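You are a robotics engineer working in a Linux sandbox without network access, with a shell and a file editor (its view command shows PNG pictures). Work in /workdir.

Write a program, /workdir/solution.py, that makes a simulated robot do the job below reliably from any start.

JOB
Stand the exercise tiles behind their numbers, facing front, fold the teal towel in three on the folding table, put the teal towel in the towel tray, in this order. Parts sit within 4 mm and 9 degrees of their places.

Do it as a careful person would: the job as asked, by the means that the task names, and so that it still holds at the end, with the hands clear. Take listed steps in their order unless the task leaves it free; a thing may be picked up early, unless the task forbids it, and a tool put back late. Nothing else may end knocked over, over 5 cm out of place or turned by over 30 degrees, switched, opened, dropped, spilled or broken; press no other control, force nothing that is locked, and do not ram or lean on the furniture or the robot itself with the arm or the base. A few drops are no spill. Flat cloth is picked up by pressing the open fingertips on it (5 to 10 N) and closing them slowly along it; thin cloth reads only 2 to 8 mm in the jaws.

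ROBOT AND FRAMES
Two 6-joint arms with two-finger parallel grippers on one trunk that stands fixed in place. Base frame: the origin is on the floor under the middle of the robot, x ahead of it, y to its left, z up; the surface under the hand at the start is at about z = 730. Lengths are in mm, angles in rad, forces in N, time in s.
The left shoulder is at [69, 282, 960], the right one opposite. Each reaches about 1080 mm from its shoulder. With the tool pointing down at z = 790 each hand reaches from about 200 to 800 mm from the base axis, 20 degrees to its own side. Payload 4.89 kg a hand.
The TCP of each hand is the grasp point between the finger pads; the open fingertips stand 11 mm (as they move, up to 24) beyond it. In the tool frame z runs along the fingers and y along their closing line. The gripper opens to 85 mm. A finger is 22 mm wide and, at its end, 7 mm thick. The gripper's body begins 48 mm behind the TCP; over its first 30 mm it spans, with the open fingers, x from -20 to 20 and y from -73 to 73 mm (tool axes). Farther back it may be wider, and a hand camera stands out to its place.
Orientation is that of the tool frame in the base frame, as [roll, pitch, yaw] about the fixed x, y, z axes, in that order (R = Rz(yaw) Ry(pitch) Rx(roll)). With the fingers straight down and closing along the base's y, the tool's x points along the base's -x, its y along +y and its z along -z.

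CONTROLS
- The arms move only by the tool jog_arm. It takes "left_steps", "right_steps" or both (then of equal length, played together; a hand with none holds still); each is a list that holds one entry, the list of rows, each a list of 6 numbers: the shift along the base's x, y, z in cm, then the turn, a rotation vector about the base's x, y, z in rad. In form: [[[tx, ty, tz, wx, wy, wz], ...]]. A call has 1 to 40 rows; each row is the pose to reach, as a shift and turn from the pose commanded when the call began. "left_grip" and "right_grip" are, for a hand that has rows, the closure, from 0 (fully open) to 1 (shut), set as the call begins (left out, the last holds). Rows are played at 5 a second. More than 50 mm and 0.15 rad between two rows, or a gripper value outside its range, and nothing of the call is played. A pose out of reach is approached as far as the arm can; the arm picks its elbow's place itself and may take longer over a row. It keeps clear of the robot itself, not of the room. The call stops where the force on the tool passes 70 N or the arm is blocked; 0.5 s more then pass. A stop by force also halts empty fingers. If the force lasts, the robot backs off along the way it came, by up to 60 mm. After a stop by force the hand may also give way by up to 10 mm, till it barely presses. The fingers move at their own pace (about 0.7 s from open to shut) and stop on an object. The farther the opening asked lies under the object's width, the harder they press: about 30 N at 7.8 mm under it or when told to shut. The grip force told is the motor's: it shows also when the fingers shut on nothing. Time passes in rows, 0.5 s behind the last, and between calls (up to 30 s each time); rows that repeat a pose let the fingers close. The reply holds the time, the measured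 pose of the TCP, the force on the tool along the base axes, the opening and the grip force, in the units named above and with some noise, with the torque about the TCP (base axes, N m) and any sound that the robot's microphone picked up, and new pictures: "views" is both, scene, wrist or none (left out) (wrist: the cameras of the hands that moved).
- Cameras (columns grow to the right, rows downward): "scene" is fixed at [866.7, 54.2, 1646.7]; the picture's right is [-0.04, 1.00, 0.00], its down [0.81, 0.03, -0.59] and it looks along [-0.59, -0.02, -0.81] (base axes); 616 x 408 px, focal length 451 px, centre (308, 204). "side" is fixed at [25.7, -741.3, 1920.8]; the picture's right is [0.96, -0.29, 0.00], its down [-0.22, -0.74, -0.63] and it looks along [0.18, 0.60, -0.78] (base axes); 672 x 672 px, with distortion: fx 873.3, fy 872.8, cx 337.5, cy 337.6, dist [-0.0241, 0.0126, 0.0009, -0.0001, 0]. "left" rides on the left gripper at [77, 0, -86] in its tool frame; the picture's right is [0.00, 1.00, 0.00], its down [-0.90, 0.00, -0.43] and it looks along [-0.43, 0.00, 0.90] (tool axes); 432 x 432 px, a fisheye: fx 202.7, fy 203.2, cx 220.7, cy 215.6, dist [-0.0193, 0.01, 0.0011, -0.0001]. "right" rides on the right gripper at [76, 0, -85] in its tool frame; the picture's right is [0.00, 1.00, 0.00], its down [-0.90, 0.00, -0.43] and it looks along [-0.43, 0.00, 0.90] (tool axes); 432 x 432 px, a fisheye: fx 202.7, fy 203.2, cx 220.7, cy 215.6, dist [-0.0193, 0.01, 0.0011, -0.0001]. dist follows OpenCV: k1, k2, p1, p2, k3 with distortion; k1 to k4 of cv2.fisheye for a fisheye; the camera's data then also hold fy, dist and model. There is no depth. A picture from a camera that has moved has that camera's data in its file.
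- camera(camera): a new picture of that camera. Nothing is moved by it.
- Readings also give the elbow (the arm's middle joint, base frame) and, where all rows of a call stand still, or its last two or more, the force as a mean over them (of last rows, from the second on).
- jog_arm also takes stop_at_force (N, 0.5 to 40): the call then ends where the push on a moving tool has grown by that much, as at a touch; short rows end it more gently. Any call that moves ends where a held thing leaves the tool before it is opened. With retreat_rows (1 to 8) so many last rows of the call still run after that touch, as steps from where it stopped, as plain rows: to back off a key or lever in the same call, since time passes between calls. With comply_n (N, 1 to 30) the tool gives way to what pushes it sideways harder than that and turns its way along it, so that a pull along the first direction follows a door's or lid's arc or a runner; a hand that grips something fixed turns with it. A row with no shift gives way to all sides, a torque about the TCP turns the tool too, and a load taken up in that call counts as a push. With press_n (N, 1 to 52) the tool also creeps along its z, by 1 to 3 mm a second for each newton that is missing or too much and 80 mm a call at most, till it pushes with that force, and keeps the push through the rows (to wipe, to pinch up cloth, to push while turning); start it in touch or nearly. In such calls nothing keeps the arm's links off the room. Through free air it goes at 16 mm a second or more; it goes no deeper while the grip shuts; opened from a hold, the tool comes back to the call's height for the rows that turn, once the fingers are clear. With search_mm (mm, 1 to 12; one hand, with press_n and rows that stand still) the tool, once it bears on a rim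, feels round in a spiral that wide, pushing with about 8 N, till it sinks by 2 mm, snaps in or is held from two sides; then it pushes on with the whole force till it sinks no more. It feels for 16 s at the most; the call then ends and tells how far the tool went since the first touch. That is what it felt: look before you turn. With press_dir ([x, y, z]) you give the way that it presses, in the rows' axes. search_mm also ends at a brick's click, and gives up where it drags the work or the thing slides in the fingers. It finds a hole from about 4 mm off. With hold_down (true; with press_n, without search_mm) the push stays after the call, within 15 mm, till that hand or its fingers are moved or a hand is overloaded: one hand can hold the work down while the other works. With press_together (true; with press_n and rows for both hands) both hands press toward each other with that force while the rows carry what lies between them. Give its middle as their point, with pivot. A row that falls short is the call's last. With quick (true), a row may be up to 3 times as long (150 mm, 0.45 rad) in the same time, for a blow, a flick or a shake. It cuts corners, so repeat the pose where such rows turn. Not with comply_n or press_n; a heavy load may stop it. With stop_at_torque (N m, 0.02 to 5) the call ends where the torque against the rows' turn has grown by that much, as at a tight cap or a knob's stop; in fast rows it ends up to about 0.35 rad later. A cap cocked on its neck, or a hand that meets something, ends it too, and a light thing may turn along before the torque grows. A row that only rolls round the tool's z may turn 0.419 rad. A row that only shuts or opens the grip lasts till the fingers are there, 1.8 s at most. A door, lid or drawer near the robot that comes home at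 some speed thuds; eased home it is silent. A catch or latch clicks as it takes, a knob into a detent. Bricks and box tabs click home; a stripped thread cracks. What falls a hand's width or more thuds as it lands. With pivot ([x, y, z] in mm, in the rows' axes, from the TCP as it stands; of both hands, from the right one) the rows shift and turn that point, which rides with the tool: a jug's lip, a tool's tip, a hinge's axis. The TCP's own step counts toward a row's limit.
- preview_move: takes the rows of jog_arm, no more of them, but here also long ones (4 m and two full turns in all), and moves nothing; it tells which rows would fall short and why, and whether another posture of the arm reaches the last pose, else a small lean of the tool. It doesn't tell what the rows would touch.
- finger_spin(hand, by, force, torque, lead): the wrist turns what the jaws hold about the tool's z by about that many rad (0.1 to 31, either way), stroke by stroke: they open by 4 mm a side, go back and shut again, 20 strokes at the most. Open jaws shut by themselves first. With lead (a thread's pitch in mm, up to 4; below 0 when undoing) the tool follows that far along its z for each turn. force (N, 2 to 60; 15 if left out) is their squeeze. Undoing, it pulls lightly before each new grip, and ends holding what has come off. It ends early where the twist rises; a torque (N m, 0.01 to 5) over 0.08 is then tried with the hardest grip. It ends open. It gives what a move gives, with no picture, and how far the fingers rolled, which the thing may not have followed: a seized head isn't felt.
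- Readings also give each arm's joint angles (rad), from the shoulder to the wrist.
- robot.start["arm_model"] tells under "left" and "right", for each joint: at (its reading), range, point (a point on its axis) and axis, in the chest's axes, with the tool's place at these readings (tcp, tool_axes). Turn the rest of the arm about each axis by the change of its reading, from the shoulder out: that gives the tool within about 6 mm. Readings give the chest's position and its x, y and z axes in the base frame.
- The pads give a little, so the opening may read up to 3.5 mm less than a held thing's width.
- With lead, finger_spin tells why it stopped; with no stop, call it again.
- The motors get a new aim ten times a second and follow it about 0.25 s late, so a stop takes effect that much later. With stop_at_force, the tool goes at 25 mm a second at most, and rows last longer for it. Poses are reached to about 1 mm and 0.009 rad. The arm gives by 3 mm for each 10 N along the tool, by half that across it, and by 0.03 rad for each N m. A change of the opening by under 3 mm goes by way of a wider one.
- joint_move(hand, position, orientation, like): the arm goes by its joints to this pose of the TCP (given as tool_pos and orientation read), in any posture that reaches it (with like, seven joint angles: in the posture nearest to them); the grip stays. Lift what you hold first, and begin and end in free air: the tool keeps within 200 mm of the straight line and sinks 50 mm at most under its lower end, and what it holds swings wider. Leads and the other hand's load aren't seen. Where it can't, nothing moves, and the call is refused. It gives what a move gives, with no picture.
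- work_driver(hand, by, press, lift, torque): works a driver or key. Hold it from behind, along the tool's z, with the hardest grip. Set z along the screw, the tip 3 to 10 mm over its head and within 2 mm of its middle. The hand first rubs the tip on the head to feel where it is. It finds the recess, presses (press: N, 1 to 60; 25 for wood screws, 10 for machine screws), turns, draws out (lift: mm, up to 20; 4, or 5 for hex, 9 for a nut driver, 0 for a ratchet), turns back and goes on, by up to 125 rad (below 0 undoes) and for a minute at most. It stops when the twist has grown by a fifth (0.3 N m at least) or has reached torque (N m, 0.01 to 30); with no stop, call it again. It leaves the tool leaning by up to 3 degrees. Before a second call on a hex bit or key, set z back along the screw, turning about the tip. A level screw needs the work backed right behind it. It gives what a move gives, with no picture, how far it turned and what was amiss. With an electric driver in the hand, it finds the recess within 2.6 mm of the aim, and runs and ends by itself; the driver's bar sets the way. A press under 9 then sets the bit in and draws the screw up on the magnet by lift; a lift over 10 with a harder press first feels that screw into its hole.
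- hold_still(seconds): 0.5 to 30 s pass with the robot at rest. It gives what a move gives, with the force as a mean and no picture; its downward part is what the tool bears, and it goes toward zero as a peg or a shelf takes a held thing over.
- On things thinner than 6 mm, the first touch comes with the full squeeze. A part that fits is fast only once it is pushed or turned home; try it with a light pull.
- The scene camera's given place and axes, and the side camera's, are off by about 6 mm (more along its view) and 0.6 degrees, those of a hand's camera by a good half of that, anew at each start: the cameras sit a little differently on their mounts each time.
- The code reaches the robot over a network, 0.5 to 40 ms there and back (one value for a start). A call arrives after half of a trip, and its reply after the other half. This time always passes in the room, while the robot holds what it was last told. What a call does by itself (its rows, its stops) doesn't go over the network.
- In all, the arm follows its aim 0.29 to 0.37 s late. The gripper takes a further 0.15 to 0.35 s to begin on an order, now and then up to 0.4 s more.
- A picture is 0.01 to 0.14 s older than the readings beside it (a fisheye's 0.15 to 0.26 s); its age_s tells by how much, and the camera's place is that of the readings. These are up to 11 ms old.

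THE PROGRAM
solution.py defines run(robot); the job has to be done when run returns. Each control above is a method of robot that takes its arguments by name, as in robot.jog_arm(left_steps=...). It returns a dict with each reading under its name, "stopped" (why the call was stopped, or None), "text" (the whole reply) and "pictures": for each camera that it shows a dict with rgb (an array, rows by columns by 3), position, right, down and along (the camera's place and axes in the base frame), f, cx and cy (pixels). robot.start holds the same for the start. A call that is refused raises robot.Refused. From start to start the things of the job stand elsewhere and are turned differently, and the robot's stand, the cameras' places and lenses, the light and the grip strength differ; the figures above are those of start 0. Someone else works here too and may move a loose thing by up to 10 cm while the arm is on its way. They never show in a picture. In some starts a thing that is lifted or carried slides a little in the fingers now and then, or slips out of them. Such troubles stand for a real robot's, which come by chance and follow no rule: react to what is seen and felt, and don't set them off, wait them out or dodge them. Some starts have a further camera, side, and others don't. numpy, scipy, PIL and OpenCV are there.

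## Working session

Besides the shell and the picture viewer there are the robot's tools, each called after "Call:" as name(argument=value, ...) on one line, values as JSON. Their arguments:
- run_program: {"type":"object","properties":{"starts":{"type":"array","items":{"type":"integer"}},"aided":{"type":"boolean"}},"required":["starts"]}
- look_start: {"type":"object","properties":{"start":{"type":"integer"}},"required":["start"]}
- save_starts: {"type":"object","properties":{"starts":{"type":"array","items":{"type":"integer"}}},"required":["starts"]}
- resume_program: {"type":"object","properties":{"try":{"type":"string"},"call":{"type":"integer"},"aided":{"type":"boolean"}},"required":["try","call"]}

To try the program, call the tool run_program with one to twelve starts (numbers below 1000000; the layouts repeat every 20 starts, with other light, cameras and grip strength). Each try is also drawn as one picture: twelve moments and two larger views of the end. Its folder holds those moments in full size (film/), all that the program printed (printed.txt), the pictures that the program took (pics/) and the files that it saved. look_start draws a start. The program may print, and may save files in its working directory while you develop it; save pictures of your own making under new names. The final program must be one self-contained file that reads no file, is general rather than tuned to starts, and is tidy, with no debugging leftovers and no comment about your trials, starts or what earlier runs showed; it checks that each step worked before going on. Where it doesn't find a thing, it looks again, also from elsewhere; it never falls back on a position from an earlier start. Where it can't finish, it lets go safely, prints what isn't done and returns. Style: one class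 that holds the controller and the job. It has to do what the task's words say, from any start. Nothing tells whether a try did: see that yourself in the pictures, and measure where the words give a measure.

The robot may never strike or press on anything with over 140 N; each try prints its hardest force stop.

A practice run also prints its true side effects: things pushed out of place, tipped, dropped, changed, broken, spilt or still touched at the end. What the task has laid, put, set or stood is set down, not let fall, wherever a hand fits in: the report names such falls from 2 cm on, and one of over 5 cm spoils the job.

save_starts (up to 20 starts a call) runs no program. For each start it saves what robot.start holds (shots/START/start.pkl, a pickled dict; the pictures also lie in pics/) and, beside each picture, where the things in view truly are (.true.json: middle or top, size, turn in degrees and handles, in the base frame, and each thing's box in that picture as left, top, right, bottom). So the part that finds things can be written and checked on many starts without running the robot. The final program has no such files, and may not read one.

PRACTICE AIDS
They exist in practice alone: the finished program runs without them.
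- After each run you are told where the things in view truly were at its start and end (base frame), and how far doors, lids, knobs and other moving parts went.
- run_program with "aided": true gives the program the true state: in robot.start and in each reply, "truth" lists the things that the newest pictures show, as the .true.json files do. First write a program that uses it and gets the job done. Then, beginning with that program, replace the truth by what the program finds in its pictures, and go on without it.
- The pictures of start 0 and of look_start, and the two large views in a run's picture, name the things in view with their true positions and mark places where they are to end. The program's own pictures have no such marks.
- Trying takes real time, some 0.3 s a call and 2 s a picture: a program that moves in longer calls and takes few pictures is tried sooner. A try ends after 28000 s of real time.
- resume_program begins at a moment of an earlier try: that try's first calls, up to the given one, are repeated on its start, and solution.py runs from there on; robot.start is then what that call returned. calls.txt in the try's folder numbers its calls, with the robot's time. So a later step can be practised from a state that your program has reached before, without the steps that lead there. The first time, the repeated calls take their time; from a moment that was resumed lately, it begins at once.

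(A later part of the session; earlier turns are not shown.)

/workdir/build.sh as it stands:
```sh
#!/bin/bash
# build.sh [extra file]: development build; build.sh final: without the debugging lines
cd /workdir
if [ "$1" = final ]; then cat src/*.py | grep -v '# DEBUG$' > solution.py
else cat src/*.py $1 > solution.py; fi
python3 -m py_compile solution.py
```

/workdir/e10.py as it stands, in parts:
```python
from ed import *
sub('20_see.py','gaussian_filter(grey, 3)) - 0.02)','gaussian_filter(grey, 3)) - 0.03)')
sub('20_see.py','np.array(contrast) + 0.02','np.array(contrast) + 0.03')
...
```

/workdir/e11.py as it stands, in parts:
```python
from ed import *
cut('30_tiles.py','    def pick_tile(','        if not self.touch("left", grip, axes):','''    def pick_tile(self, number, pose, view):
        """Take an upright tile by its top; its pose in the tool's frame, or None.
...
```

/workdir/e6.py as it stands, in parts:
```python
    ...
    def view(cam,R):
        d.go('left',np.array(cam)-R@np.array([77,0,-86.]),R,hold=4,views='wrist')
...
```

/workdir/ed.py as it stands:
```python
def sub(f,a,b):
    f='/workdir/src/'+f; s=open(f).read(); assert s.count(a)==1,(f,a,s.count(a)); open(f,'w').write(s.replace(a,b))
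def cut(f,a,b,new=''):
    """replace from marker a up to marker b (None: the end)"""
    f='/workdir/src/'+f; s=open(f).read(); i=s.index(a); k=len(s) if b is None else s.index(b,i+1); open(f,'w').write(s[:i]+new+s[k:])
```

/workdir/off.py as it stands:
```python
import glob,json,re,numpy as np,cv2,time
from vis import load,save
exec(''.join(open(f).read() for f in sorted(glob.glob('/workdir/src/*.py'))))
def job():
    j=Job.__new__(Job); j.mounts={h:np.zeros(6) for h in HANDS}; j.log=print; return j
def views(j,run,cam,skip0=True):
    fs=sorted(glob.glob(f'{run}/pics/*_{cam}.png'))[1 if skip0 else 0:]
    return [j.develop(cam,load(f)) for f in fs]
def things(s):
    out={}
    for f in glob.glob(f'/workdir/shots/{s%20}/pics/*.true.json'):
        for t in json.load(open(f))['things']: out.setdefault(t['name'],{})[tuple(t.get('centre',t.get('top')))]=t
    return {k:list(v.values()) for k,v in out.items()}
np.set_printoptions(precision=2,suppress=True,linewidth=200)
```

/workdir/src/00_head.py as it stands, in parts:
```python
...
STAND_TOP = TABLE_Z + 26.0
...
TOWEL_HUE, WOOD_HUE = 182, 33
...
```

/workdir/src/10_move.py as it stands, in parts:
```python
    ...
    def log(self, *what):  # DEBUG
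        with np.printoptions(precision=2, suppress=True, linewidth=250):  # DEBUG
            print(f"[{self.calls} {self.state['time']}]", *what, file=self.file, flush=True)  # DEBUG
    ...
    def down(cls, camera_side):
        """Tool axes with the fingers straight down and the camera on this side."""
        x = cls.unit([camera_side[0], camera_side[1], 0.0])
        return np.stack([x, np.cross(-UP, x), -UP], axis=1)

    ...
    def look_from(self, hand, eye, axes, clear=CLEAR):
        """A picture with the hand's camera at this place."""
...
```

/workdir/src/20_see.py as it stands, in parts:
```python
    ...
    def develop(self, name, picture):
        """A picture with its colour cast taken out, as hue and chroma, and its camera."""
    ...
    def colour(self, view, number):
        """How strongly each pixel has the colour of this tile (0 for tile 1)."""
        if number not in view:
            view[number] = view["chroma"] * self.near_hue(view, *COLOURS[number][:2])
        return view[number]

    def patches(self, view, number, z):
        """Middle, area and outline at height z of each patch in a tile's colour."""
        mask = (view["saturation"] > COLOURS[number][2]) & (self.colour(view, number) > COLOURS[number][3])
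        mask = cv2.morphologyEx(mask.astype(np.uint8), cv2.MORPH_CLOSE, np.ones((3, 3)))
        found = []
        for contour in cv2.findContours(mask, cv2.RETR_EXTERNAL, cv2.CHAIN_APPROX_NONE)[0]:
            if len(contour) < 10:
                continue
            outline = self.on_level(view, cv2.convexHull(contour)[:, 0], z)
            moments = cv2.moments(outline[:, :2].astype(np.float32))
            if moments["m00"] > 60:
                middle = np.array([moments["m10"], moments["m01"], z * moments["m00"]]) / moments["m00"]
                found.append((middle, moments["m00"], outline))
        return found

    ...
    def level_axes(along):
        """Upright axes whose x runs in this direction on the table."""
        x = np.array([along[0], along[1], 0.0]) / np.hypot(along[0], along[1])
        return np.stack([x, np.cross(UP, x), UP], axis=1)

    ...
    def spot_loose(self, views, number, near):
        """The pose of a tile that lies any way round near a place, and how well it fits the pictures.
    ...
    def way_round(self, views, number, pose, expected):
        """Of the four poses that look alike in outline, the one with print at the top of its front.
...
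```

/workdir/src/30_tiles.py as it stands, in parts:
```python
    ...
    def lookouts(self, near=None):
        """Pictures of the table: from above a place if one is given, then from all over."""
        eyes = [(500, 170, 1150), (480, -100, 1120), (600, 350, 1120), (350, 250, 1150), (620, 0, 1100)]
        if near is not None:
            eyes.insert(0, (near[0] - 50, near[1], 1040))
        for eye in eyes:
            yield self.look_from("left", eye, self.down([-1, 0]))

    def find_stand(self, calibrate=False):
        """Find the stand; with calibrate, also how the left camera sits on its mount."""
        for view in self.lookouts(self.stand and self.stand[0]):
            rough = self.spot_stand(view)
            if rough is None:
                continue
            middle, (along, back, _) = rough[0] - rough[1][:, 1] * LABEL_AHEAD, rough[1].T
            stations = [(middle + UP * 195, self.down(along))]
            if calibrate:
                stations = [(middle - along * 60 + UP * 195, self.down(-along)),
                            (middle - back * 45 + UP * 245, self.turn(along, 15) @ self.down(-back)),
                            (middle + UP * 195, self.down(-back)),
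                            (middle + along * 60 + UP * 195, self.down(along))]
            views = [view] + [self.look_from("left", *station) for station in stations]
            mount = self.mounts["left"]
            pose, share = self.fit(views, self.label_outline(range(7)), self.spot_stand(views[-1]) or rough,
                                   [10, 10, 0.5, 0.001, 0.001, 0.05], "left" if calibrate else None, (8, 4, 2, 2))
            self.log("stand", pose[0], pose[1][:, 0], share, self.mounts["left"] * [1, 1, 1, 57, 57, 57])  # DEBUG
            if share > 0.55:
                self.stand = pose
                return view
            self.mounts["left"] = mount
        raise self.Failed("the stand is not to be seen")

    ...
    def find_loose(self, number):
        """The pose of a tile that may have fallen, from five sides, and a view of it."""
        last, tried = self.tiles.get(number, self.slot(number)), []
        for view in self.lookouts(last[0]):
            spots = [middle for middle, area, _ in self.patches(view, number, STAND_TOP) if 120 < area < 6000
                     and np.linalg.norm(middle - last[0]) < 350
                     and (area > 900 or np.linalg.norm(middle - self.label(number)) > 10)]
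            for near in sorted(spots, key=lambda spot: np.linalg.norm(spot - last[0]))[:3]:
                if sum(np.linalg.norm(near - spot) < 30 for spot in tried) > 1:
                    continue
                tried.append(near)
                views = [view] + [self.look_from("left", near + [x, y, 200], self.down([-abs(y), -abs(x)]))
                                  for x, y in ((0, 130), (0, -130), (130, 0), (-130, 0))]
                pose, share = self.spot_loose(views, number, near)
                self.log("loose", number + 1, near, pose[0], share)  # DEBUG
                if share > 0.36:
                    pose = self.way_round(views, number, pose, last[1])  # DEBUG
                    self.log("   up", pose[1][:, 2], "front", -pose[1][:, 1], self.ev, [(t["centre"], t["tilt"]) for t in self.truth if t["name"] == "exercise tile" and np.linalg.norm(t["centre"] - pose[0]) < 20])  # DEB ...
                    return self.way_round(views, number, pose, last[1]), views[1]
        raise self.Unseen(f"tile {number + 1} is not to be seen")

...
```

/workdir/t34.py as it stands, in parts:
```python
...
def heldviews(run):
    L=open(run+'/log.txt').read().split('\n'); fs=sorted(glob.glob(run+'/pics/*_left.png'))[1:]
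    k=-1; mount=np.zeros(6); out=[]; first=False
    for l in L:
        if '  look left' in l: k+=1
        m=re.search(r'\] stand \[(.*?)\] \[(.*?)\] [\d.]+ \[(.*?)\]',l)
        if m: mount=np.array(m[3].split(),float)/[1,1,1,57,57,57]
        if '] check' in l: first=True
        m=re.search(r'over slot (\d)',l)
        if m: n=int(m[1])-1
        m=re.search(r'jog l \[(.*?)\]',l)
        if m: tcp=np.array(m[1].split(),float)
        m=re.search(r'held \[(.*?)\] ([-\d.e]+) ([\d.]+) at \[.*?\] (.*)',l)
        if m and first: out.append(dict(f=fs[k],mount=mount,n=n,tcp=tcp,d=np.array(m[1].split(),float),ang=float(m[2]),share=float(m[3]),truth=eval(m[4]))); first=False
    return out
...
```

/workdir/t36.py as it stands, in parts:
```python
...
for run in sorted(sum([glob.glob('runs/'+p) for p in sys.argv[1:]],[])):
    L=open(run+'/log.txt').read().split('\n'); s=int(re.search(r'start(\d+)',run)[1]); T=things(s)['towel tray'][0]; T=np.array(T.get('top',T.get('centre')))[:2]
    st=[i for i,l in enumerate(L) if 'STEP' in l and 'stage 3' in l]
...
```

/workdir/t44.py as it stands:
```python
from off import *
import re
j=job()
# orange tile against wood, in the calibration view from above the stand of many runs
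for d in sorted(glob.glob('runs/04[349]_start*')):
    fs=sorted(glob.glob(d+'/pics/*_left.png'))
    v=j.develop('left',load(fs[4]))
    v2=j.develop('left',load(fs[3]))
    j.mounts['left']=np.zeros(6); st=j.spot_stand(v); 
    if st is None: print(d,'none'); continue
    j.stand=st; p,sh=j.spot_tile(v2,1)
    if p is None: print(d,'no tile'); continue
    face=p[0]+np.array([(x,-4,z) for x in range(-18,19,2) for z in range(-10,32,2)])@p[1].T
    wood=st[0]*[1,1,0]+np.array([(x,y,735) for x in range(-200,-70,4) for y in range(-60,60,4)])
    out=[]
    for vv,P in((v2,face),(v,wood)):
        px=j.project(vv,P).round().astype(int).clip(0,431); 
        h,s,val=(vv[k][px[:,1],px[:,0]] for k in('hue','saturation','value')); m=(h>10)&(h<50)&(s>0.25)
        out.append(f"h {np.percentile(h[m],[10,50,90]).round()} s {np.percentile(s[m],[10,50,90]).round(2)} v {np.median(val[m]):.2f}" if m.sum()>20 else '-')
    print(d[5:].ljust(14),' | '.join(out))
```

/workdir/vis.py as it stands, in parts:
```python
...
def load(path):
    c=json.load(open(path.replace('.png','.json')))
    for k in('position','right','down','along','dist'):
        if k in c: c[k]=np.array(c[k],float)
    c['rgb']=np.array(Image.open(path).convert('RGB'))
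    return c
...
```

```bash
cd /workdir && sed -i 's/^j=job()/j=job(); j.tiles={}/' t44.py && python3 t44.py
```

```text
043_start1001  h [20. 22. 23.] s [0.46 0.56 0.62] v 0.74 | h [30. 32. 33.] s [0.37 0.42 0.45] v 0.79
043_start1023  h [21. 22. 24.] s [0.45 0.6  0.65] v 0.67 | h [30. 33. 35.] s [0.37 0.42 0.46] v 0.78
043_start1045  h [20. 21. 23.] s [0.45 0.57 0.63] v 0.71 | h [29. 32. 35.] s [0.39 0.44 0.49] v 0.77
043_start1068  h [21. 22. 24.] s [0.47 0.64 0.67] v 0.72 | h [29. 32. 33.] s [0.37 0.41 0.45] v 0.85
043_start1090  h [20. 21. 22.] s [0.45 0.64 0.69] v 0.55 | h [29. 32. 34.] s [0.4  0.45 0.48] v 0.68
043_start1112  h [21. 22. 23.] s [0.45 0.62 0.66] v 0.69 | h [29. 32. 34.] s [0.38 0.44 0.48] v 0.66
043_start1133  h [18. 20. 22.] s [0.42 0.52 0.58] v 0.57 | h [29. 32. 33.] s [0.38 0.43 0.47] v 0.82
043_start1155  h [18. 20. 22.] s [0.4  0.53 0.6 ] v 0.72 | h [28. 30. 32.] s [0.34 0.41 0.46] v 0.87
043_start1176  h [21. 22. 24.] s [0.45 0.67 0.7 ] v 0.60 | h [30. 33. 36.] s [0.39 0.43 0.48] v 0.68
043_start1198  h [19. 21. 23.] s [0.45 0.58 0.63] v 0.70 | h [31. 33. 34.] s [0.38 0.43 0.47] v 0.86
043_start1219  h [20. 21. 23.] s [0.44 0.53 0.6 ] v 0.70 | h [30. 32. 33.] s [0.39 0.43 0.47] v 0.84
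043_start1234  h [21. 23. 24.] s [0.49 0.61 0.66] v 0.63 | h [30. 34. 36.] s [0.38 0.44 0.48] v 0.77
044_start2000  h [19. 21. 22.] s [0.42 0.58 0.64] v 0.62 | h [28. 32. 34.] s [0.39 0.44 0.47] v 0.76
044_start2022  h [20. 22. 24.] s [0.46 0.66 0.71] v 0.64 | h [30. 33. 36.] s [0.37 0.43 0.46] v 0.69
044_start2044  h [21. 22. 23.] s [0.47 0.64 0.68] v 0.69 | h [30. 33. 35.] s [0.4  0.43 0.46] v 0.82
044_start2066  h [20. 21. 23.] s [0.43 0.56 0.62] v 0.64 | h [29. 32. 33.] s [0.36 0.43 0.47] v 0.71
044_start2087  h [21. 22. 24.] s [0.47 0.61 0.66] v 0.63 | h [31. 34. 36.] s [0.37 0.42 0.45] v 0.79
044_start2109  h [19. 20. 22.] s [0.41 0.58 0.62] v 0.49 | h [29. 32. 34.] s [0.41 0.46 0.49] v 0.69
044_start2131  h [20. 21. 23.] s [0.44 0.64 0.69] v 0.69 | h [29. 31. 33.] s [0.37 0.44 0.47] v 0.80
044_start2157  h [21. 22. 24.] s [0.5  0.63 0.69] v 0.59 | h [30. 32. 34.] s [0.38 0.43 0.46] v 0.73
044_start2163  h [21. 23. 24.] s [0.47 0.62 0.67] v 0.65 | h [30. 32. 34.] s [0.39 0.44 0.47] v 0.72
044_start2188  h [19. 20. 22.] s [0.43 0.59 0.62] v 0.65 | h [28. 32. 35.] s [0.38 0.42 0.46] v 0.77
044_start2210  h [20. 21. 23.] s [0.44 0.64 0.68] v 0.53 | h [29. 32. 34.] s [0.41 0.46 0.5 ] v 0.68
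044_start2235  h [18. 20. 22.] s [0.41 0.54 0.58] v 0.77 | h [28. 30. 32.] s [0.33 0.39 0.43] v 0.88
049_start10    h [19. 21. 22.] s [0.43 0.62 0.67] v 0.64 | h [29. 31. 33.] s [0.4  0.45 0.48] v 0.82
049_start12    h [20. 21. 22.] s [0.43 0.58 0.63] v 0.66 | h [30. 33. 36.] s [0.38 0.44 0.48] v 0.76
049_start13    h [19. 21. 23.] s [0.46 0.55 0.62] v 0.51 | h [30. 32. 35.] s [0.4  0.45 0.49] v 0.76
049_start8     h [20. 21. 22.] s [0.47 0.59 0.64] v 0.64 | h [28. 31. 32.] s [0.38 0.42 0.46] v 0.87
049_start9     h [18. 19. 21.] s [0.4  0.56 0.6 ] v 0.58 | h [30. 32. 35.] s [0.4  0.44 0.47] v 0.76
```

```bash
cd /workdir && python3 - <<'E'
from ed import *
sub('20_see.py','''    def patches(self, view, number, z):''','''    def without_wood(self, view):
        """The view, with the paler and yellower wood taken out of the orange tile's colour."""
        vivid = view["saturation"] - 0.012 * (view["hue"] - WOOD_HUE)
        return {**view, 1: self.colour(view, 1) * np.clip((vivid - 0.5) / 0.1, 0, 1)}

    def patches(self, view, number, z):''')
sub('30_tiles.py','''        for view in self.lookouts(last[0]):
            spots''','''        for view in map(self.without_wood, self.lookouts(last[0])):
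            spots''')
sub('30_tiles.py','''                views = [view] + [self.look_from("left", near + [x, y, 200], self.down([-abs(y), -abs(x)]))
                                  for x, y in ((0, 130), (0, -130), (130, 0), (-130, 0))]
''','''                views = [view]
                for x, y in ((0, 130), (0, -130), (130, 0), (-130, 0)):
                    eye, axes = near + [x, y, 200], self.down([-abs(y), -abs(x)])
                    views.append(self.without_wood(self.look_from("left", eye, axes)))
''')
E
cat > t45.py <<'E'
from off import *
import sys
j=job(); j.tiles={}
num=lambda s:np.array(re.findall(r'-?\d+\.?\d*',s),float)
for d in sorted(glob.glob('runs/04[6-9]_start*')):
    fs=sorted(glob.glob(d+'/pics/*_left.png'))[1:]; k=0
    for l in open(d+'/log.txt'):
        body=l.split('] ',1)[-1]
        if body.startswith('  look left'): k+=1
        elif body.startswith('stand '):
            a=num(body); j.stand=(a[:3],j.level_axes(a[3:6])); j.mounts['left']=a[7:]/[1,1,1,57,57,57]
        elif body.startswith('loose 2'):
            a=num(body); near=a[1:4]
            V=[j.without_wood(j.develop('left',load(f))) for f in fs[k-5:k]]
            pose,share=j.spot_loose(V,1,near); p=j.way_round(V,1,pose,j.stand[1])
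            print(d[5:],near,'was',a[4:7],a[7].round(2),'now',pose[0],round(share,2),'up',p[1][:,2],[(m.round().tolist()[:2],int(A)) for m,A,_ in j.patches(V[0],1,STAND_TOP) if A>120][:6])
E
python3 t45.py
```

```text
046_start0 [569.65  88.84 756.  ] was [560.83 100.44 766.33] 0.76 now [561.14  99.27 766.27] 0.68 up [-0.01  0.06  1.  ] [([570.0, 89.0], 553), ([506.0, 196.0], 647)]
046_start11 [593.04  -4.06 756.  ] was [587.74   9.28 767.66] 0.86 now [587.82   9.62 768.91] 0.77 up [0.01 0.01 1.  ] [([593.0, -3.0], 818), ([538.0, 106.0], 642)]
047_start0 [574.24  88.58 756.  ] was [564.84 100.72 766.53] 0.8 now [565.03 100.76 766.93] 0.68 up [ 0.01 -0.    1.  ] [([574.0, 89.0], 550), ([505.0, 197.0], 652)]
047_start11 [596.76  55.01 756.  ] was [594.36  58.85 752.98] 0.74 now [594.64  58.75 753.53] 0.72 up [-0.12 -0.99  0.01] [([597.0, 55.0], 722), ([538.0, 105.0], 652)]
047_start11 [ 539.37 -274.94  756.  ] was [ 538.6  -274.77  753.27] 0.86 now [ 538.56 -274.87  752.81] 0.82 up [0.01 1.   0.  ] [([622.0, -922.0], 1314), ([539.0, -275.0], 984)]
047_start11 [ 543.54 -248.22  756.  ] was [ 540.83 -273.53  752.44] 0.9 now [ 541.   -273.31  752.26] 0.82 up [ 0.02 -1.   -0.  ] [([620.0, -918.0], 1004), ([544.0, -248.0], 138)]
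047_start11 [ 544.23 -271.48  756.  ] was [ 540.56 -271.9   766.89] 0.82 now [ 540.33 -272.03  766.54] 0.8 up [0.01 0.   1.  ] [([544.0, -272.0], 842)]
048_start0 [567.51 166.03 756.  ] was [563.67 150.47 751.45] 0.64 now [564.49 150.71 751.23] 0.59 up [0.03 1.   0.01] [([567.0, 166.0], 358), ([506.0, 197.0], 638)]
048_start0 [ 544.46 -184.2   756.  ] was [ 544.21 -183.28  752.07] 1.0 now [ 544.26 -183.39  751.48] 0.98 up [-0. -1.  0.] [([544.0, -184.0], 939)]
048_start0 [ 548.89 -184.33  756.  ] was [ 545.39 -184.76  766.06] 0.94 now [ 545.24 -184.82  765.77] 0.93 up [ 0.01 -0.    1.  ] [([549.0, -185.0], 866)]
048_start6 [558.02 199.93 756.  ] was [552.4  201.02 753.02] 0.74 now [552.22 200.73 752.69] 0.64 up [ 0.14 -0.99  0.01] [([558.0, 200.0], 776), ([520.0, 683.0], 1812), ([500.0, 244.0], 677), ([264.0, 207.0], 219)]
048_start6 [ 575.28 -134.81  756.  ] was [ 574.91 -134.02  753.03] 1.0 now [ 574.81 -134.07  752.31] 0.98 up [0.01 1.   0.  ] [([575.0, -135.0], 917)]
048_start6 [ 577.01 -135.38  756.  ] was [ 569.2  -132.85  744.08] 0.23 now [ 577.1  -134.95  752.12] 0.96 up [ 0. -1. -0.] [([577.0, -135.0], 1091)]
048_start6 [456.29  19.75 756.  ] was [398.18  61.7  735.68] 0.0 now [443.12  47.75 752.44] 0.34 up [-0.05 -1.    0.02] [([577.0, -135.0], 2443)]
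048_start6 [457.51 117.18 756.  ] was [385.93  78.05 728.36] 0.08 now [418.98  29.94 749.5 ] 0.2 up [ 1.   -0.02  0.02] [([245.0, 61.0], 366)]
048_start6 [ 580.07 -139.49  756.  ] was [ 577.26 -134.67  752.89] 0.96 now [ 577.19 -134.83  752.34] 0.94 up [-0. -1. -0.] [([701.0, 739.0], 446), ([649.0, 859.0], 1100), ([591.0, 730.0], 223), ([580.0, -139.0], 940), ([536.0, 680.0], 3159), ([500.0, 254.0], 207)]
048_start6 [ 580.51 -133.24  756.  ] was [ 576.09 -133.07  767.11] 0.98 now [ 576.03 -132.99  766.59] 0.94 up [ 0. -0.  1.] [([580.0, -133.0], 937)]
049_start12 [550.62 285.01 756.  ] was [557.59 286.85 750.61] 0.79 now [557.58 286.81 751.38] 0.77 up [ 0.86  0.07 -0.5 ] [([551.0, 285.0], 2069), ([497.0, 294.0], 644)]
049_start12 [569.3  -90.24 756.  ] was [571.81 -91.54 735.04] 0.96 now [571.77 -91.64 734.18] 0.94 up [-0.25  0.97  0.  ] [([569.0, -90.0], 2782)]
049_start12 [569.22 -92.65 756.  ] was [572.66 -94.13 734.93] 0.98 now [572.39 -94.3  733.7 ] 0.9 up [-0.25  0.97  0.02] [([569.0, -93.0], 2662)]
049_start12 [ 590.53 -114.07  756.  ] was [ 593.5  -116.28  735.13] 0.97 now [ 593.42 -116.49  734.15] 0.98 up [-0.    1.    0.01] [([591.0, -114.0], 2680)]
049_start12 [588.21 -80.47 756.  ] was [592.51 -80.15 735.19] 0.96 now [592.46 -80.28 734.08] 0.96 up [ 0. -1. -0.] [([588.0, -80.0], 2810)]
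049_start12 [601.33 -80.08 756.  ] was [592.58 -79.74 766.41] 0.94 now [592.62 -80.1  766.04] 0.9 up [0.   0.01 1.  ] [([602.0, -80.0], 361)]
049_start13 [524.79 313.51 756.  ] was [451.71 321.7  768.42] 0.2 now [519.81 317.53 773.96] 0.72 up [-0.01 -0.95 -0.31] [([525.0, 314.0], 1352), ([499.0, 362.0], 624)]
049_start13 [511.6  337.26 756.  ] was [439.26 377.23 750.46] 0.22 now [519.92 317.48 772.53] 0.7 up [-0.01 -0.95 -0.3 ] [([512.0, 338.0], 2587)]
049_start13 [515.19 360.03 756.  ] was [436.46 366.22 743.98] 0.21 now [519.74 317.35 771.8 ] 0.62 up [-0.   -0.95 -0.3 ] [([648.0, -754.0], 266), ([608.0, -796.0], 5730), ([524.0, 356.0], 1450), ([502.0, 360.0], 300)]
049_start13 [385.58 438.2  756.  ] was [385.84 413.89 729.89] 0.08 now [305.89 411.24 759.08] 0.0 up [ 0.05 -1.    0.03] [([1164.0, 1321.0], 227), ([652.0, 958.0], 190), ([509.0, 330.0], 2612)]
049_start13 [358.34 181.74 756.  ] was [386.85 159.27 734.64] 0.0 now [327.04 112.17 746.05] 0.18 up [ 1.   -0.06 -0.03] []
049_start13 [453.65 336.8  756.  ] was [413.3  381.76 734.24] 0.0 now [522.16 320.67 764.88] 0.34 up [-0.1   0.99  0.09] [([649.0, 957.0], 969), ([531.0, 324.0], 1868), ([500.0, 362.0], 652)]
049_start13 [424.08 435.34 756.  ] was [384.45 406.69 730.46] 0.06 now [484.76 351.05 774.72] 0.16 up [ 0.06 -0.1   0.99] [([499.0, 361.0], 597), ([548.0, 315.0], 4225)]
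049_start8 [613.75  76.13 756.  ] was [610.77  69.42 752.78] 0.83 now [611.18  69.15 752.91] 0.73 up [-0.01  1.   -0.04] [([614.0, 76.0], 562), ([550.0, 272.0], 216), ([550.0, 251.0], 158)]
049_start8 [ 605.27 -121.92  756.  ] was [ 605.41 -120.65  752.45] 0.98 now [ 605.25 -120.78  751.92] 0.89 up [-0.  1. -0.] [([605.0, -122.0], 1049)]
049_start8 [ 603.95 -119.41  756.  ] was [ 603.42 -119.6   752.37] 1.0 now [ 603.36 -119.51  752.1 ] 0.94 up [-0.01 -1.   -0.  ] [([604.0, -119.0], 826)]
049_start8 [ 607.95 -119.7   756.  ] was [ 604.32 -119.56  766.78] 0.95 now [ 604.2  -119.64  766.46] 0.9 up [0.01 0.   1.  ] [([608.0, -120.0], 973)]
```

```bash
cd /workdir && sed -i 's/if share > 0.36:/if share > 0.4:/' src/30_tiles.py && grep -v "  look" runs/049_start12/log.txt | grep -B6 "SLIPPED stopped in row" | cut -c1-240; grep -c "left the tool" runs/04[3489]*/log.txt 2>/dev/null | grep -v ":0"
```

```text
[53 86.0] turn up left goal [-1.   -0.   -0.   -0.    0.53 -0.85  0.   -0.85 -0.53] tool [-0.  0. -1.] [-1.   -0.08  0.  ] 45.00000000000001 [557.59 286.83 759.83]
[54 91.2]   jog l [559.1 285.7 840.1] F[ 0.77 -0.38 -0.25] w60.9 g0.1 
[55 93.9]   jog l [557.1 286.5 799.9] F[ 0.23 -0.09 -0.11] w60.9 g0.1 
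[56 97.5]   jog l [557.  287.1 759.8] F[ 0.  -0.5 -0.2] w60.9 g0.1 
[57 99.6]   jog l [557.1 287.1 760. ] F[ 0.03 -0.28  0.11] w44.7 g32.0 
[58 106.3]   jog l [593.9 -81.  786.4] F[ 0.25 -0.61 -0.4 ] w0.0 g25.8 stopped in row 28 (left hand): the held thing left the tool; the commanded pose is now the measured one
[58 106.3] SLIPPED stopped in row 28 (left hand): the held thing left the tool; the commanded pose is now the measured one
--
[71 135.2]   jog l [573.2 -90.8 817.8] F[ 0.33 -0.32 -0.11] w85.1 g0.1 
[72 137.8]   jog l [571.5 -92.1 777.2] F[ 0.21 -0.02 -0.32] w85.1 g0.1 
[73 141.3]   jog l [571.3 -91.6 741. ] F[0.5 0.  0.1] w85.1 g0.4 stopped in row 15 (left hand): the force on the tool changed by as much as was asked; the commanded pose now lies on the row's line, as far along as t
[74 142.5]   jog l [571.3 -91.6 742.1] F[ 0.06 -0.05  0.09] w85.1 g0.0 
[75 144.8]   jog l [571.2 -91.7 745.2] F[-0.86  0.87  4.89] w74.1 g32.0 
[76 147.1]   jog l [571.9 -91.7 903.1] F[ 0.3 -0.2 -0.5] w0.0 g23.5 stopped in row 10 (left hand): the held thing left the tool; the commanded pose is now the measured one
[76 147.1] SLIPPED stopped in row 10 (left hand): the held thing left the tool; the commanded pose is now the measured one
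--
[348 716.2]   jog l [591.5 -80.7 837.8] F[ 0.44 -0.34  0.26] w31.6 g0.0 
[349 716.2] check [ 0.24 -0.41 -0.  ] 0.9 [ 0.15  0.1  -0.68]
[350 719.3]   jog l [593.6 -80.3 793.2] F[-0.2 -0.2 -0.2] w31.6 g0.1 
[351 720.5]   jog l [592.5 -80.6 792.2] F[ 0.03 -0.15 -0.38] w31.6 g0.0 
[352 722.8]   jog l [592.6 -80.5 792.2] F[0.03 0.02 0.01] w8.1 g32.1 
[353 725.5]   jog l [549.8  21.  904.6] F[ 0.3 -0.1  1.2] w0.0 g24.2 stopped in row 12 (left hand): the held thing left the tool; the commanded pose is now the measured one
[353 725.5] SLIPPED stopped in row 12 (left hand): the held thing left the tool; the commanded pose is now the measured one
--
[407 853.1]   jog l [591.8 -81.8 837.2] F[ 0.09 -0.19 -0.03] w32.1 g0.0 
[408 853.1] check [-1.22 -0.3  -0.  ] 0.75 [ 0.02 -0.36 -0.94]
[409 856.0]   jog l [591.6 -80.3 793.1] F[ 1.  -0.3  0.2] w32.1 g0.1 
[410 857.2]   jog l [590.5 -81.2 792.1] F[-0.05  0.14 -0.13] w32.1 g0.0 
[411 859.5]   jog l [590.5 -81.1 792.2] F[0.06 0.02 0.07] w7.9 g32.2 
[412 861.6]   jog l [589.1 -76.4 904.5] F[ 0.1 -1.2  0.4] w0.2 g25.3 stopped in row 8 (left hand): the held thing left the tool; the commanded pose is now the measured one
[412 861.6] SLIPPED stopped in row 8 (left hand): the held thing left the tool; the commanded pose is now the measured one
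runs/048_start0/log.txt:3
runs/048_start1/log.txt:3
runs/048_start3/log.txt:3
runs/048_start4/log.txt:3
runs/048_start5/log.txt:3
runs/048_start6/log.txt:2
runs/049_start10/log.txt:4
runs/049_start12/log.txt:13
runs/049_start13/log.txt:4
runs/049_start8/log.txt:4
runs/049_start9/log.txt:4
```

```bash
cd /workdir && ./build.sh final && wc solution.py && awk 'length>120' solution.py; grep -n -i "debug\|truth\|open(\|self.log\|self.snap\|self.mark\|self.calls" solution.py; python3 -m pyflakes solution.py 2>&1 | head; python3 - <<'E'
import ast,re
s=open('/workdir/solution.py').read(); t=ast.parse(s)
names=[n.name for n in ast.walk(t) if isinstance(n,(ast.FunctionDef,ast.ClassDef))]
for n in t.body:
    if isinstance(n,ast.Assign):
        names+= [x.id for x in ast.walk(n.targets[0]) if isinstance(x,ast.Name)]
    if isinstance(n,(ast.Import,ast.ImportFrom)): names+=[a.asname or a.name for a in n.names]
print('used once:',[n for n in names if len(re.findall(r'\b'+n+r'\b',s))<2])
for f in ast.walk(t):
    if isinstance(f,ast.FunctionDef):
        st={x.id for x in ast.walk(f) if isinstance(x,ast.Name) and isinstance(x.ctx,ast.Store)}|{a.arg for a in f.args.args}
        ld={x.id for x in ast.walk(f) if isinstance(x,ast.Name) and isinstance(x.ctx,ast.Load)}
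        if st-ld-{'_','self','cls'}: print(f.name,st-ld-{'_'})
E
sed -n '/------ tiles$/,/in pictures$/p' solution.py
```

```text
 1402  9243 76759 solution.py
python3.13: No module named pyflakes
used once: ['__init__']
    # ------------------------------------------------------------------ tiles

    def lookouts(self, near=None):
        """Pictures of the table: from above a place if one is given, then from all over."""
        eyes = [(500, 170, 1150), (480, -100, 1120), (600, 350, 1120), (350, 250, 1150), (620, 0, 1100)]
        if near is not None:
            eyes.insert(0, (near[0] - 50, near[1], 1040))
        for eye in eyes:
            yield self.look_from("left", eye, self.down([-1, 0]))

    def find_stand(self, calibrate=False):
        """Find the stand; with calibrate, also how the left camera sits on its mount."""
        for view in self.lookouts(self.stand and self.stand[0]):
            rough = self.spot_stand(view)
            if rough is None:
                continue
            middle, (along, back, _) = rough[0] - rough[1][:, 1] * LABEL_AHEAD, rough[1].T
            stations = [(middle + UP * 195, self.down(along))]
            if calibrate:
                stations = [(middle - along * 60 + UP * 195, self.down(-along)),
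                            (middle - back * 45 + UP * 245, self.turn(along, 15) @ self.down(-back)),
                            (middle + UP * 195, self.down(-back)),
                            (middle + along * 60 + UP * 195, self.down(along))]
            views = [view] + [self.look_from("left", *station) for station in stations]
            mount = self.mounts["left"]
            pose, share = self.fit(views, self.label_outline(range(7)), self.spot_stand(views[-1]) or rough,
                                   [10, 10, 0.5, 0.001, 0.001, 0.05], "left" if calibrate else None, (8, 4, 2, 2))
            if share > 0.55:
                self.stand = pose
                return view
            self.mounts["left"] = mount
        raise self.Failed("the stand is not to be seen")

    def label(self, number):
        return self.stand[0] + self.stand[1] @ [(number - 3) * PITCH, -LABEL_AHEAD, 0]

    def slot(self, number):
        """The pose of a tile that stands in its slot."""
        place, axes = self.stand
        return place * [1, 1, 0] + axes[:, 0] * (number - 3) * PITCH + UP * TILE_Z, axes

    def in_place(self, number, pose):
        """Whether a tile that is seen in this pose sits in its slot, which leaves it about 1 mm of play."""
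        place, axes = self.slot(number)
        turned = np.degrees(Rotation.from_matrix(pose[1] @ axes.T).magnitude())
        return np.linalg.norm(pose[0] - place) < 6 and turned < 9

    def find_tile(self, number):
        """A tile's pose and a view of it: from straight above, as long as it stands in a slot."""
        lookouts = self.lookouts(self.stand[0] + self.stand[1][:, 1] * 60)
        pose = self.tiles.get(number)
        for _ in range(0 if number in self.loose else 10):
            if pose is None:
                view = next(lookouts, None)
                if view is None:
                    break
                pose, _ = self.spot_tile(view, number)
                continue
            self.tiles[number] = last = pose
            view = self.look_from("left", pose[0] + UP * 173, self.down(pose[1][:, 0]))
            pose, share = self.spot_tile(view, number)
            if share > 0.7 and np.linalg.norm(pose[0] - last[0]) < 20:
                self.side = min(self.side, pose[0][1] - PITCH / 2 - 5)
                return pose, view
        self.loose.add(number)
        return self.find_loose(number)

    def find_loose(self, number):
        """The pose of a tile that may have fallen, from five sides, and a view of it."""
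        last, tried = self.tiles.get(number, self.slot(number)), []
        for view in map(self.without_wood, self.lookouts(last[0])):
            spots = [middle for middle, area, _ in self.patches(view, number, STAND_TOP) if 120 < area < 6000
                     and np.linalg.norm(middle - last[0]) < 350
                     and (area > 900 or np.linalg.norm(middle - self.label(number)) > 10)]
            for near in sorted(spots, key=lambda spot: np.linalg.norm(spot - last[0]))[:3]:
                if sum(np.linalg.norm(near - spot) < 30 for spot in tried) > 1:
                    continue
                tried.append(near)
                views = [view]
                for x, y in ((0, 130), (0, -130), (130, 0), (-130, 0)):
                    eye, axes = near + [x, y, 200], self.down([-abs(y), -abs(x)])
                    views.append(self.without_wood(self.look_from("left", eye, axes)))
                pose, share = self.spot_loose(views, number, near)
                if share > 0.4:
                    return self.way_round(views, number, pose, last[1]), views[1]
        raise self.Unseen(f"tile {number + 1} is not to be seen")

    def in_tool(self, hand, pose):
        return (pose[0] - self.place(hand)) @ self.axes(hand), self.axes(hand).T @ pose[1]

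    def from_tool(self, hand, pose):
        return self.place(hand) + self.axes(hand) @ pose[0], self.axes(hand) @ pose[1]

    def pick_tile(self, number, pose, view):
        """Take an upright tile by its top; its pose in the tool's frame, or None.

        A last picture tells whether it is still there and, with the earlier view, as high as was thought.
        """
        axes = pose[1] * [1, -1, -1]
        grip = pose[0] + pose[1][:, 2] * (TILE[2] / 2 - 11)
        self.fly("left", grip + UP * 45, axes, grip[2] + 45, opening=32)
        last, top = self.look("left"), self.tile_outline(number, 68)
        seen, share = self.fit([last], top, pose, [3, 3, 0.01, 0.001, 0.001, 0.05], reaches=(4, 2))
        both, _ = self.fit([view, last], top, pose, [3, 3, 6, 0.001, 0.001, 0.05], reaches=(9, 4, 2))
        if share < 0.5 or np.linalg.norm(seen[0] - pose[0]) > 3 or abs(both[0][2] - pose[0][2]) > 6:
            return None
        short = self.touch("left", grip, axes) * (np.linalg.norm(self.place("left") - grip) + 2)
        if short < 12:  # the knuckles may meet a neighbour that stands higher
            self.settle("left", grip + pose[1][:, 2] * short, axes, 1.3)
            self.stay(["left"], 5, opening=0)
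            if 3 < self.opening("left") < 11:
                place, _ = self.in_tool("left", pose)
                return place * [1, 0, 1], np.diag([1.0, -1.0, -1.0])
        self.let_go("left", 32)
        return None

    def let_go(self, hand, opening):
        self.stay([hand], 4, opening=opening)
        self.move(hand, self.place(hand) - self.axes(hand)[:, 2] * 55, rest=0)

    @staticmethod
    def over(goal, held, height=SLOT_DEPTH + 16):
        """The hand's pose that holds the tile this far above a pose."""
        axes = goal[1] @ held[1].T
        return goal[0] + UP * height - axes @ held[0], axes

    def carry_tile(self, goal, held):
        """Bring the held tile over a slot, by the lane behind the stand."""
        back = self.stand[1][:, 1]
        place, axes = self.over(goal, held)
        lane = place + back * (42 + (self.stand[0] - goal[0]) @ back)
        start = np.array([*self.place("left")[:2], lane[2]])
        self.move("left", start, step=15, rest=0)
        self.travel({"left": [(start + back * ((lane - start) @ back), axes), (lane, axes), (place, axes)]},
                    step=25, rest=3)

    def held_tile(self, view, number, held):
        """The tile's pose in the tool's frame, from where its top and its foot end in the picture.

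        The foot's colour fades in the shade, so a second fit takes its edge against the dark slot.
        """
        top, foot = (np.array([((x, y, z), (np.sign(x), 0, np.sign(z) * 0.5)) for y in (-1.5, -0.5, 0.5, 1.5)])
                     for x, z in ((0.7 - TILE[0] / 2, TILE[2] / 2 - 0.7), (TILE[0] / 2, -TILE[2] / 2)))
        pose = self.from_tool("left", held)
        for image, reaches in ((number, (18, 4)), ("value", (9, 3))):
            ends = [(number, top[:, 0], top[:, 1]), (image, foot[:, 0], foot[:, 1])]
            fitted, share = self.fit([view], lambda eye: ends, pose, [2, 0.01, 4, 0.001, 0.07, 0.001],
                                     reaches=reaches, faint=0.025)
            pose = fitted if share > 0.7 else pose
        seen = self.in_tool("left", pose)
        return seen if np.linalg.norm(self.foot(seen) - self.foot(held)) > 2.8 else held

    @staticmethod
    def foot(pose):
        return pose[0] - pose[1][:, 2] * TILE[2] / 2

    def feel_into_slot(self, goal, held):
        """Put one corner of the tile in, slide till the other drops, and push it home; True if it went."""
        along, back, _ = goal[1].T
        seat, upright = self.foot(goal), goal[1] @ held[1].T
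        leaning = self.turn(back, 5) @ upright
        aim = seat - along * 2.5 - leaning @ self.foot(held)

        def gap():
            return (self.foot(self.from_tool("left", held)) - seat) @ goal[1]

        self.move("left", aim + UP * (SLOT_DEPTH + 6), leaning, step=8, rest=3)
        free = self.force("left")
        self.touch("left", aim + UP * 7, force=2, step=2)
        self.stay(["left"], 3, press_n=3)
        for _ in range(11):
            push = (self.force("left") - free) @ back
            if gap()[2] < 9 or gap()[0] > 3:
                break
            on_rail = gap()[2] > SLOT_DEPTH - 0.5
            step = back * np.clip(0.6 * push - 0.3 * on_rail * gap()[1], -0.8, 0.8) + along * (0.3 if on_rail else 1.0)
            self.move("left", self.place("left") + step, step=1, press_n=3, exact=False)
        if gap()[2] < SLOT_DEPTH - 5:
            below = self.foot(self.from_tool("left", held)) * [1, 1, 0] + UP * (seat[2] - 5) - along * 0.8
            self.touch("left", below - upright @ self.foot(held), upright, step=2.5)
        return gap()[2] < 5

    def set_tile(self, number, held):
        """Stand the held tile in its slot; True if it went in."""
        if number in self.loose:
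            self.fly("left", *self.over(self.slot(number), held), CLEAR + 40, step=25, rest=3)
        else:
            self.carry_tile(self.slot(number), held)
        for _ in range(6):
            if not self.holds("left"):
                raise self.Slipped("the fingers are empty")
            if number + 1 in self.tiles and self.in_place(number + 1, self.tiles[number + 1]):
                self.move("left", self.place("left") + UP * 30, step=15, rest=3)  # the neighbour hides the foot
            view = self.look("left")
            stand, share = self.fit([view], self.label_outline(range(number, min(number + 3, 7))),
                                    self.stand, [3, 3, 0.01, 0.001, 0.001, 0.003])
            if share < 0.5:
                self.move("left", self.place("left") + UP * 90)
                self.find_stand()
                self.fly("left", *self.over(self.slot(number), held), CLEAR + 40, rest=3)
                continue
            self.stand, held = stand, self.held_tile(view, number, held)
            if self.feel_into_slot(self.slot(number), held):
                return True
            self.move("left", self.place("left") + UP * 15, step=8, rest=0)
            self.move("left", *self.over(self.slot(number), held), step=8, rest=3)
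        self.set_aside("left", number, self.stand[1], held)
        return False

    def spare_place(self):
        """A clear place on the table, beyond the end of the lane."""
        lane, along = self.stand[0] + self.stand[1][:, 1] * 35, self.stand[1][:, 0]
        return (lane + along * (self.row_end() - 70 - lane[1]) / along[1]) * [1, 1, 0] + UP * TABLE_Z

    def row_end(self):
        """The y at which the stand and the tiles' holder end on the right."""
        return min(self.slot(6)[0][1] - 45, self.side)

    def set_aside(self, hand, number, axes, held):
        """Lower the held tile, with these axes, onto the spare place."""
        self.tiles[number] = goal = self.spare_place() + UP * (np.abs(axes[2]) @ TILE / 2), axes
        self.fly(hand, *self.over(goal, held, 25), CLEAR + 40, step=25)
        self.touch(hand, *self.over(goal, held, -8), force=3, step=3)

    def grip_across(self, pose, goal):
        """Tool axes from above that close along the row as nearly as may be, and can take the tile to a goal."""
        closing = max(pose[1].T, key=lambda axis: abs(axis @ self.stand[1][:, 0]) - 1.5 * abs(axis[2]))
        fingers = self.unit(closing * closing[2] - UP)

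        def strain(tool):
            turned = goal[1] @ pose[1].T @ tool
            roll = max(abs(self.heading("left", *at)[1]) for at in ((pose[0], tool), (goal[0], turned)))
            return roll + 500 * (roll > 165) - 400 * turned[2, 0]

        return min((np.stack([np.cross(y, fingers), y, fingers], axis=1) for y in (closing, -closing)), key=strain)

    def shift_tile(self, hand, number, pose, tool, offset, goal):
        """Grip a loose tile with these tool axes, this far toward its top, and set it aside with the goal's axes."""
        (place, axes), fingers = pose, tool[:, 2]
        width = np.abs(tool[:, 1] @ axes) @ TILE
        surface = np.min((TILE / 2 - [0, 0, abs(offset)]) / (np.abs(fingers @ axes) + 1e-6))
        tip = TIP - 13 * (width / FULL_OPENING) ** 2.6
        grip, opening = place + axes[:, 2] * offset + fingers * (17 - surface - tip), min(width + 16, FULL_OPENING)
        self.fly(hand, grip - fingers * 70 + UP * 10, tool, CLEAR + 40, opening=opening)
        self.move(hand, grip - fingers * 40, tool, step=15, stop_at_force=4)
        if self.touch(hand, grip, tool, step=3):
            self.move(hand, self.place(hand) + UP * 1.5, step=2)
        self.stay([hand], 5, opening=0)
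        if abs(self.opening(hand) - width + 1.5) < 4.5:
            self.set_aside(hand, number, goal, self.in_tool(hand, pose))
        self.let_go(hand, opening)

    def turn_up(self, number, pose, offset):
        """Take a fallen tile one step nearer to standing; offset shifts the grip along its length.

        It is first laid on the spare place with its top to the right. There the right hand,
        leaning by 45 degrees, takes it and rolls half round, which raises that end; the same
        roll lays down a tile that stands on its head.
        """
        place, axes = pose
        steepest = np.argmax(np.abs(axes[2]) * [1, 1, 0.18])
        up = np.eye(3)[steepest] * np.sign(axes[2, steepest])
        left = -np.eye(3)[2] if steepest < 2 else np.eye(3)[1] * np.sign(axes[2, 1] + 0.2 * axes[1, 1])
        goal = np.array([np.cross(left, up), left, up])
        askew = Rotation.from_matrix(axes @ goal.T)
        if np.linalg.norm((place - self.spare_place())[:2]) > 40 or askew.magnitude() > 0.35:
            tool = self.grip_across(pose, (self.spare_place(), goal))
            goal = Rotation.align_vectors([-UP], [askew.inv().apply(tool[:, 2])])[0].as_matrix() @ goal
            self.shift_tile("left", number, pose, tool, offset * (abs(tool[:, 1] @ axes[:, 2]) < 0.5), goal)
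            return
        side, offset = (1, 8) if steepest < 2 else (-1, -12)
        tool = self.turn([1, 0, 0], 45) @ self.down([0, side])
        self.park("left")
        try:
            self.shift_tile("right", number, pose, askew.as_matrix() @ tool, offset, self.turn(tool[:, 2], 180) @ goal)
        except self.Slipped:
            self.let_go("right", FULL_OPENING)
        self.park("right")

    def faces_back(self, pose):
        """Whether a tile shows clearly more print from behind than from the front."""
        place, axes = pose
        eyes = [place + axes @ [0, side * 120, 170] for side in (-1, 1)]
        front, back = (self.print_on(self.look_from("left", eye, self.down(axes[:, 0])), pose) for eye in eyes)
        return back > 3 * front

    def stray_tiles(self):
        """The tiles that do not stand in their slots with their pictures to the front."""
        for again in (False, True):
            if again:
                self.find_stand()
            middle, (along, back, _) = self.stand[0], self.stand[1].T
            views = [self.look_from("left", middle - back * ahead + UP * 210, self.turn(along, tilt) @ self.down(-back))
                     for ahead, tilt in ((40, 0), (150, 10))]
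            stand, share = self.fit(views, self.label_outline(range(7)), self.stand, [3, 3, 0.01, 0.001, 0.001, 0.01])
            if share > 0.6:
                self.stand = stand
                break
        strays = []
        for number in range(7):
            pose, share = self.fit(views, self.tile_outline(number, SLOT_DEPTH), self.slot(number),
                                   [3, 2, 3, 0.03, 0.03, 0.03], reaches=(5, 3, 2))
            if share < 0.5 or not self.in_place(number, pose):
                strays.append(number)
            elif self.print_on(views[1], pose) < 0.025 and self.faces_back(pose):
                self.tiles[number] = pose[0], self.turn(UP, 180) @ pose[1]
                strays.append(number)
        return strays

    def stand_tile(self, number):
        for offset in (0, 0, 18, -18) * 3:
            pose, view = self.find_tile(number)
            self.tiles[number] = pose
            if self.in_place(number, pose):
                return
            try:
                if pose[1][2, 2] < np.cos(np.radians(15)):
                    self.turn_up(number, pose, offset)
                    continue
                held = self.pick_tile(number, pose, view)
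                if held is not None:
                    went_in = self.set_tile(number, held)
                    self.let_go("left", 28)
                    if went_in:
                        self.tiles[number] = self.slot(number)
                        self.loose.discard(number)
                        return
            except self.Slipped:
                self.tiles[number] = self.place("left") * [1, 1, 0] + UP * STAND_TOP, self.tiles[number][1]
                self.let_go("left", max(self.opening("left") + 16, 28))
            self.loose.add(number)

    def stand_tiles(self):
        self.park("right")
        view = self.find_stand(calibrate=True)
        for number in range(7):
            pose, _ = self.spot_tile(view, number)
            if pose is not None:
                self.tiles[number] = pose
        strays = range(7)
        for _ in range(3):
            for number in strays:
                with contextlib.suppress(self.Unseen):
                    self.stand_tile(number)
            strays = self.stray_tiles()
            if not strays:
                return
        raise self.Failed(f"tiles {[number + 1 for number in strays]} do not stand in their slots")

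    # ------------------------------------------------------------------ towel and tray in pictures
```

Call:
run_program(starts=[2163])

```text
start 2163: the program ran to its end; ended at 1158 s after 515 calls; force stops 0; side effects: none; picture: runs/050_start2163/film.png
truly, at the start (base frame, mm): exercise stand middle [513.0, 122.0, 743.0], turned -89.0 degrees; exercise tile middle [632.0, 86.0, 777.0], turned -88.0 degrees; exercise tile middle [635.0, -20.0, 777.0], turned -88.0 degrees; exercise tile middle [625.0, 298.0, 777.0], turned -88.0 degrees; exercise tile middle [633.0, 33.0, 777.0], turned -88.0 degrees; exercise tile middle [626.0, 245.0, 777.0], turned -88.0 degrees; exercise tile middle [630.0, 139.0, 777.0], turned -88.0 degrees; exercise tile middle [628.0, 192.0, 777.0], turned -88.0 degrees; teal towel middle [351.0, -201.0, 750.0], its own corners [[349.0, -227.0, 733.0], [418.0, -303.0, 737.0], [436.0, -81.0, 743.0], [172.0, -141.0, 733.0]], 33% lying open; folding table top [585.0, -345.0, 730.0], turned -90.0 degrees; towel tray top [345.0, 175.0, 735.0], turned -90.0 degrees; wash basket middle [816.0, -228.0, 772.0], turned -94.0 degrees; purple shorts middle [800.0, -357.0, 768.0], its own corners (two of the hem, then the upper outer ends) [[756.0, -343.0, 736.0], [756.0, -474.0, 736.0], [860.0, -479.0, 741.0], [896.0, -333.0, 737.0]], the middle of its top edge [816.0, -434.0, 736.0], 18% lying open; tile holder middle [626.0, 139.0, 743.0], turned -88.0 degrees; thumb nut middle [637.0, 455.0, 737.0], turned -90.0 degrees; press cap middle [688.0, 455.0, 738.0], turned -90.0 degrees
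truly, at the end (base frame, mm): exercise stand middle [513.0, 123.0, 743.0], turned -90.0 degrees; exercise tile middle [515.0, 282.0, 777.0], turned -90.0 degrees; exercise tile middle [516.0, 228.0, 777.0], turned -90.0 degrees; exercise tile middle [516.0, 175.0, 777.0], turned -90.0 degrees; exercise tile middle [516.0, 123.0, 777.0], turned -90.0 degrees; exercise tile middle [518.0, 69.0, 777.0], turned -90.0 degrees; exercise tile middle [514.0, 16.0, 777.0], turned -90.0 degrees; exercise tile middle [518.0, -36.0, 777.0], turned -90.0 degrees; teal towel middle [346.0, 180.0, 745.0], its own corners [[280.0, 42.0, 749.0], [287.0, 320.0, 745.0], [422.0, 327.0, 746.0], [425.0, 36.0, 749.0]], 33% lying open; folding table top [585.0, -345.0, 730.0], turned -90.0 degrees; towel tray top [345.0, 175.0, 735.0], turned -90.0 degrees; thumb nut middle [475.0, 455.0, 737.0], turned -90.0 degrees; thumb nut middle [529.0, 455.0, 737.0], turned -90.0 degrees; keeper strip middle [600.0, 562.0, 746.0], turned -90.0 degrees; keeper strip middle [600.0, 514.0, 746.0], turned -90.0 degrees; keeper strip middle [600.0, 610.0, 746.0], turned -90.0 degrees
The job is done.
```

```bash
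cd /workdir && cp solution.py keep/final_050.py && mkdir -p keep/src_050 && cp src/* keep/src_050/ && cmp solution.py runs/050_start2163/solution.py && wc -l runs/050_start2163/calls.txt && cat endview.py
```

```text
515 runs/050_start2163/calls.txt
import sys
from off import *
j=job()
run=sys.argv[1]
A=[];B=[]
for d in sorted(glob.glob(f'runs/{run}_start*')):
    fs=sorted(glob.glob(d+'/pics/*_left.png'))
    v=j.develop('left',load(fs[-3]))
    c=j.on_level(v,np.array([v['cx'],v['cy']]),745.)
    xs=np.arange(540,180,-1.2); ys=np.arange(440,-40,-1.2)
    g=np.stack(np.meshgrid(xs,ys,indexing='ij')+[np.full((len(xs),len(ys)),745.)],-1) if isinstance(np.meshgrid(xs,ys),list) else np.stack(list(np.meshgrid(xs,ys,indexing='ij'))+[np.full((len(xs),len(ys)),745.)],-1)
    p=j.project(v,g).astype(np.float32)
    im=cv2.remap(v['rgb'],p[...,0],p[...,1],cv2.INTER_CUBIC)
    cv2.putText(im,d.split('start')[1],(5,20),0,0.7,(255,0,0),2)
    A.append(im)
    v=load(fs[-1]); im=v['rgb'].copy(); cv2.putText(im,d.split('start')[1],(5,20),0,0.7,(255,0,0),2)
    B.append(im)
def grid(L,n):
    while len(L)%n: L.append(np.zeros_like(L[0]))
    return np.vstack([np.hstack(L[i:i+n]) for i in range(0,len(L),n)])
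cv2.imwrite('/tmp/endA.png',grid(A,4)[...,::-1]); cv2.imwrite('/tmp/endB.png',grid(B,4)[...,::-1])
```

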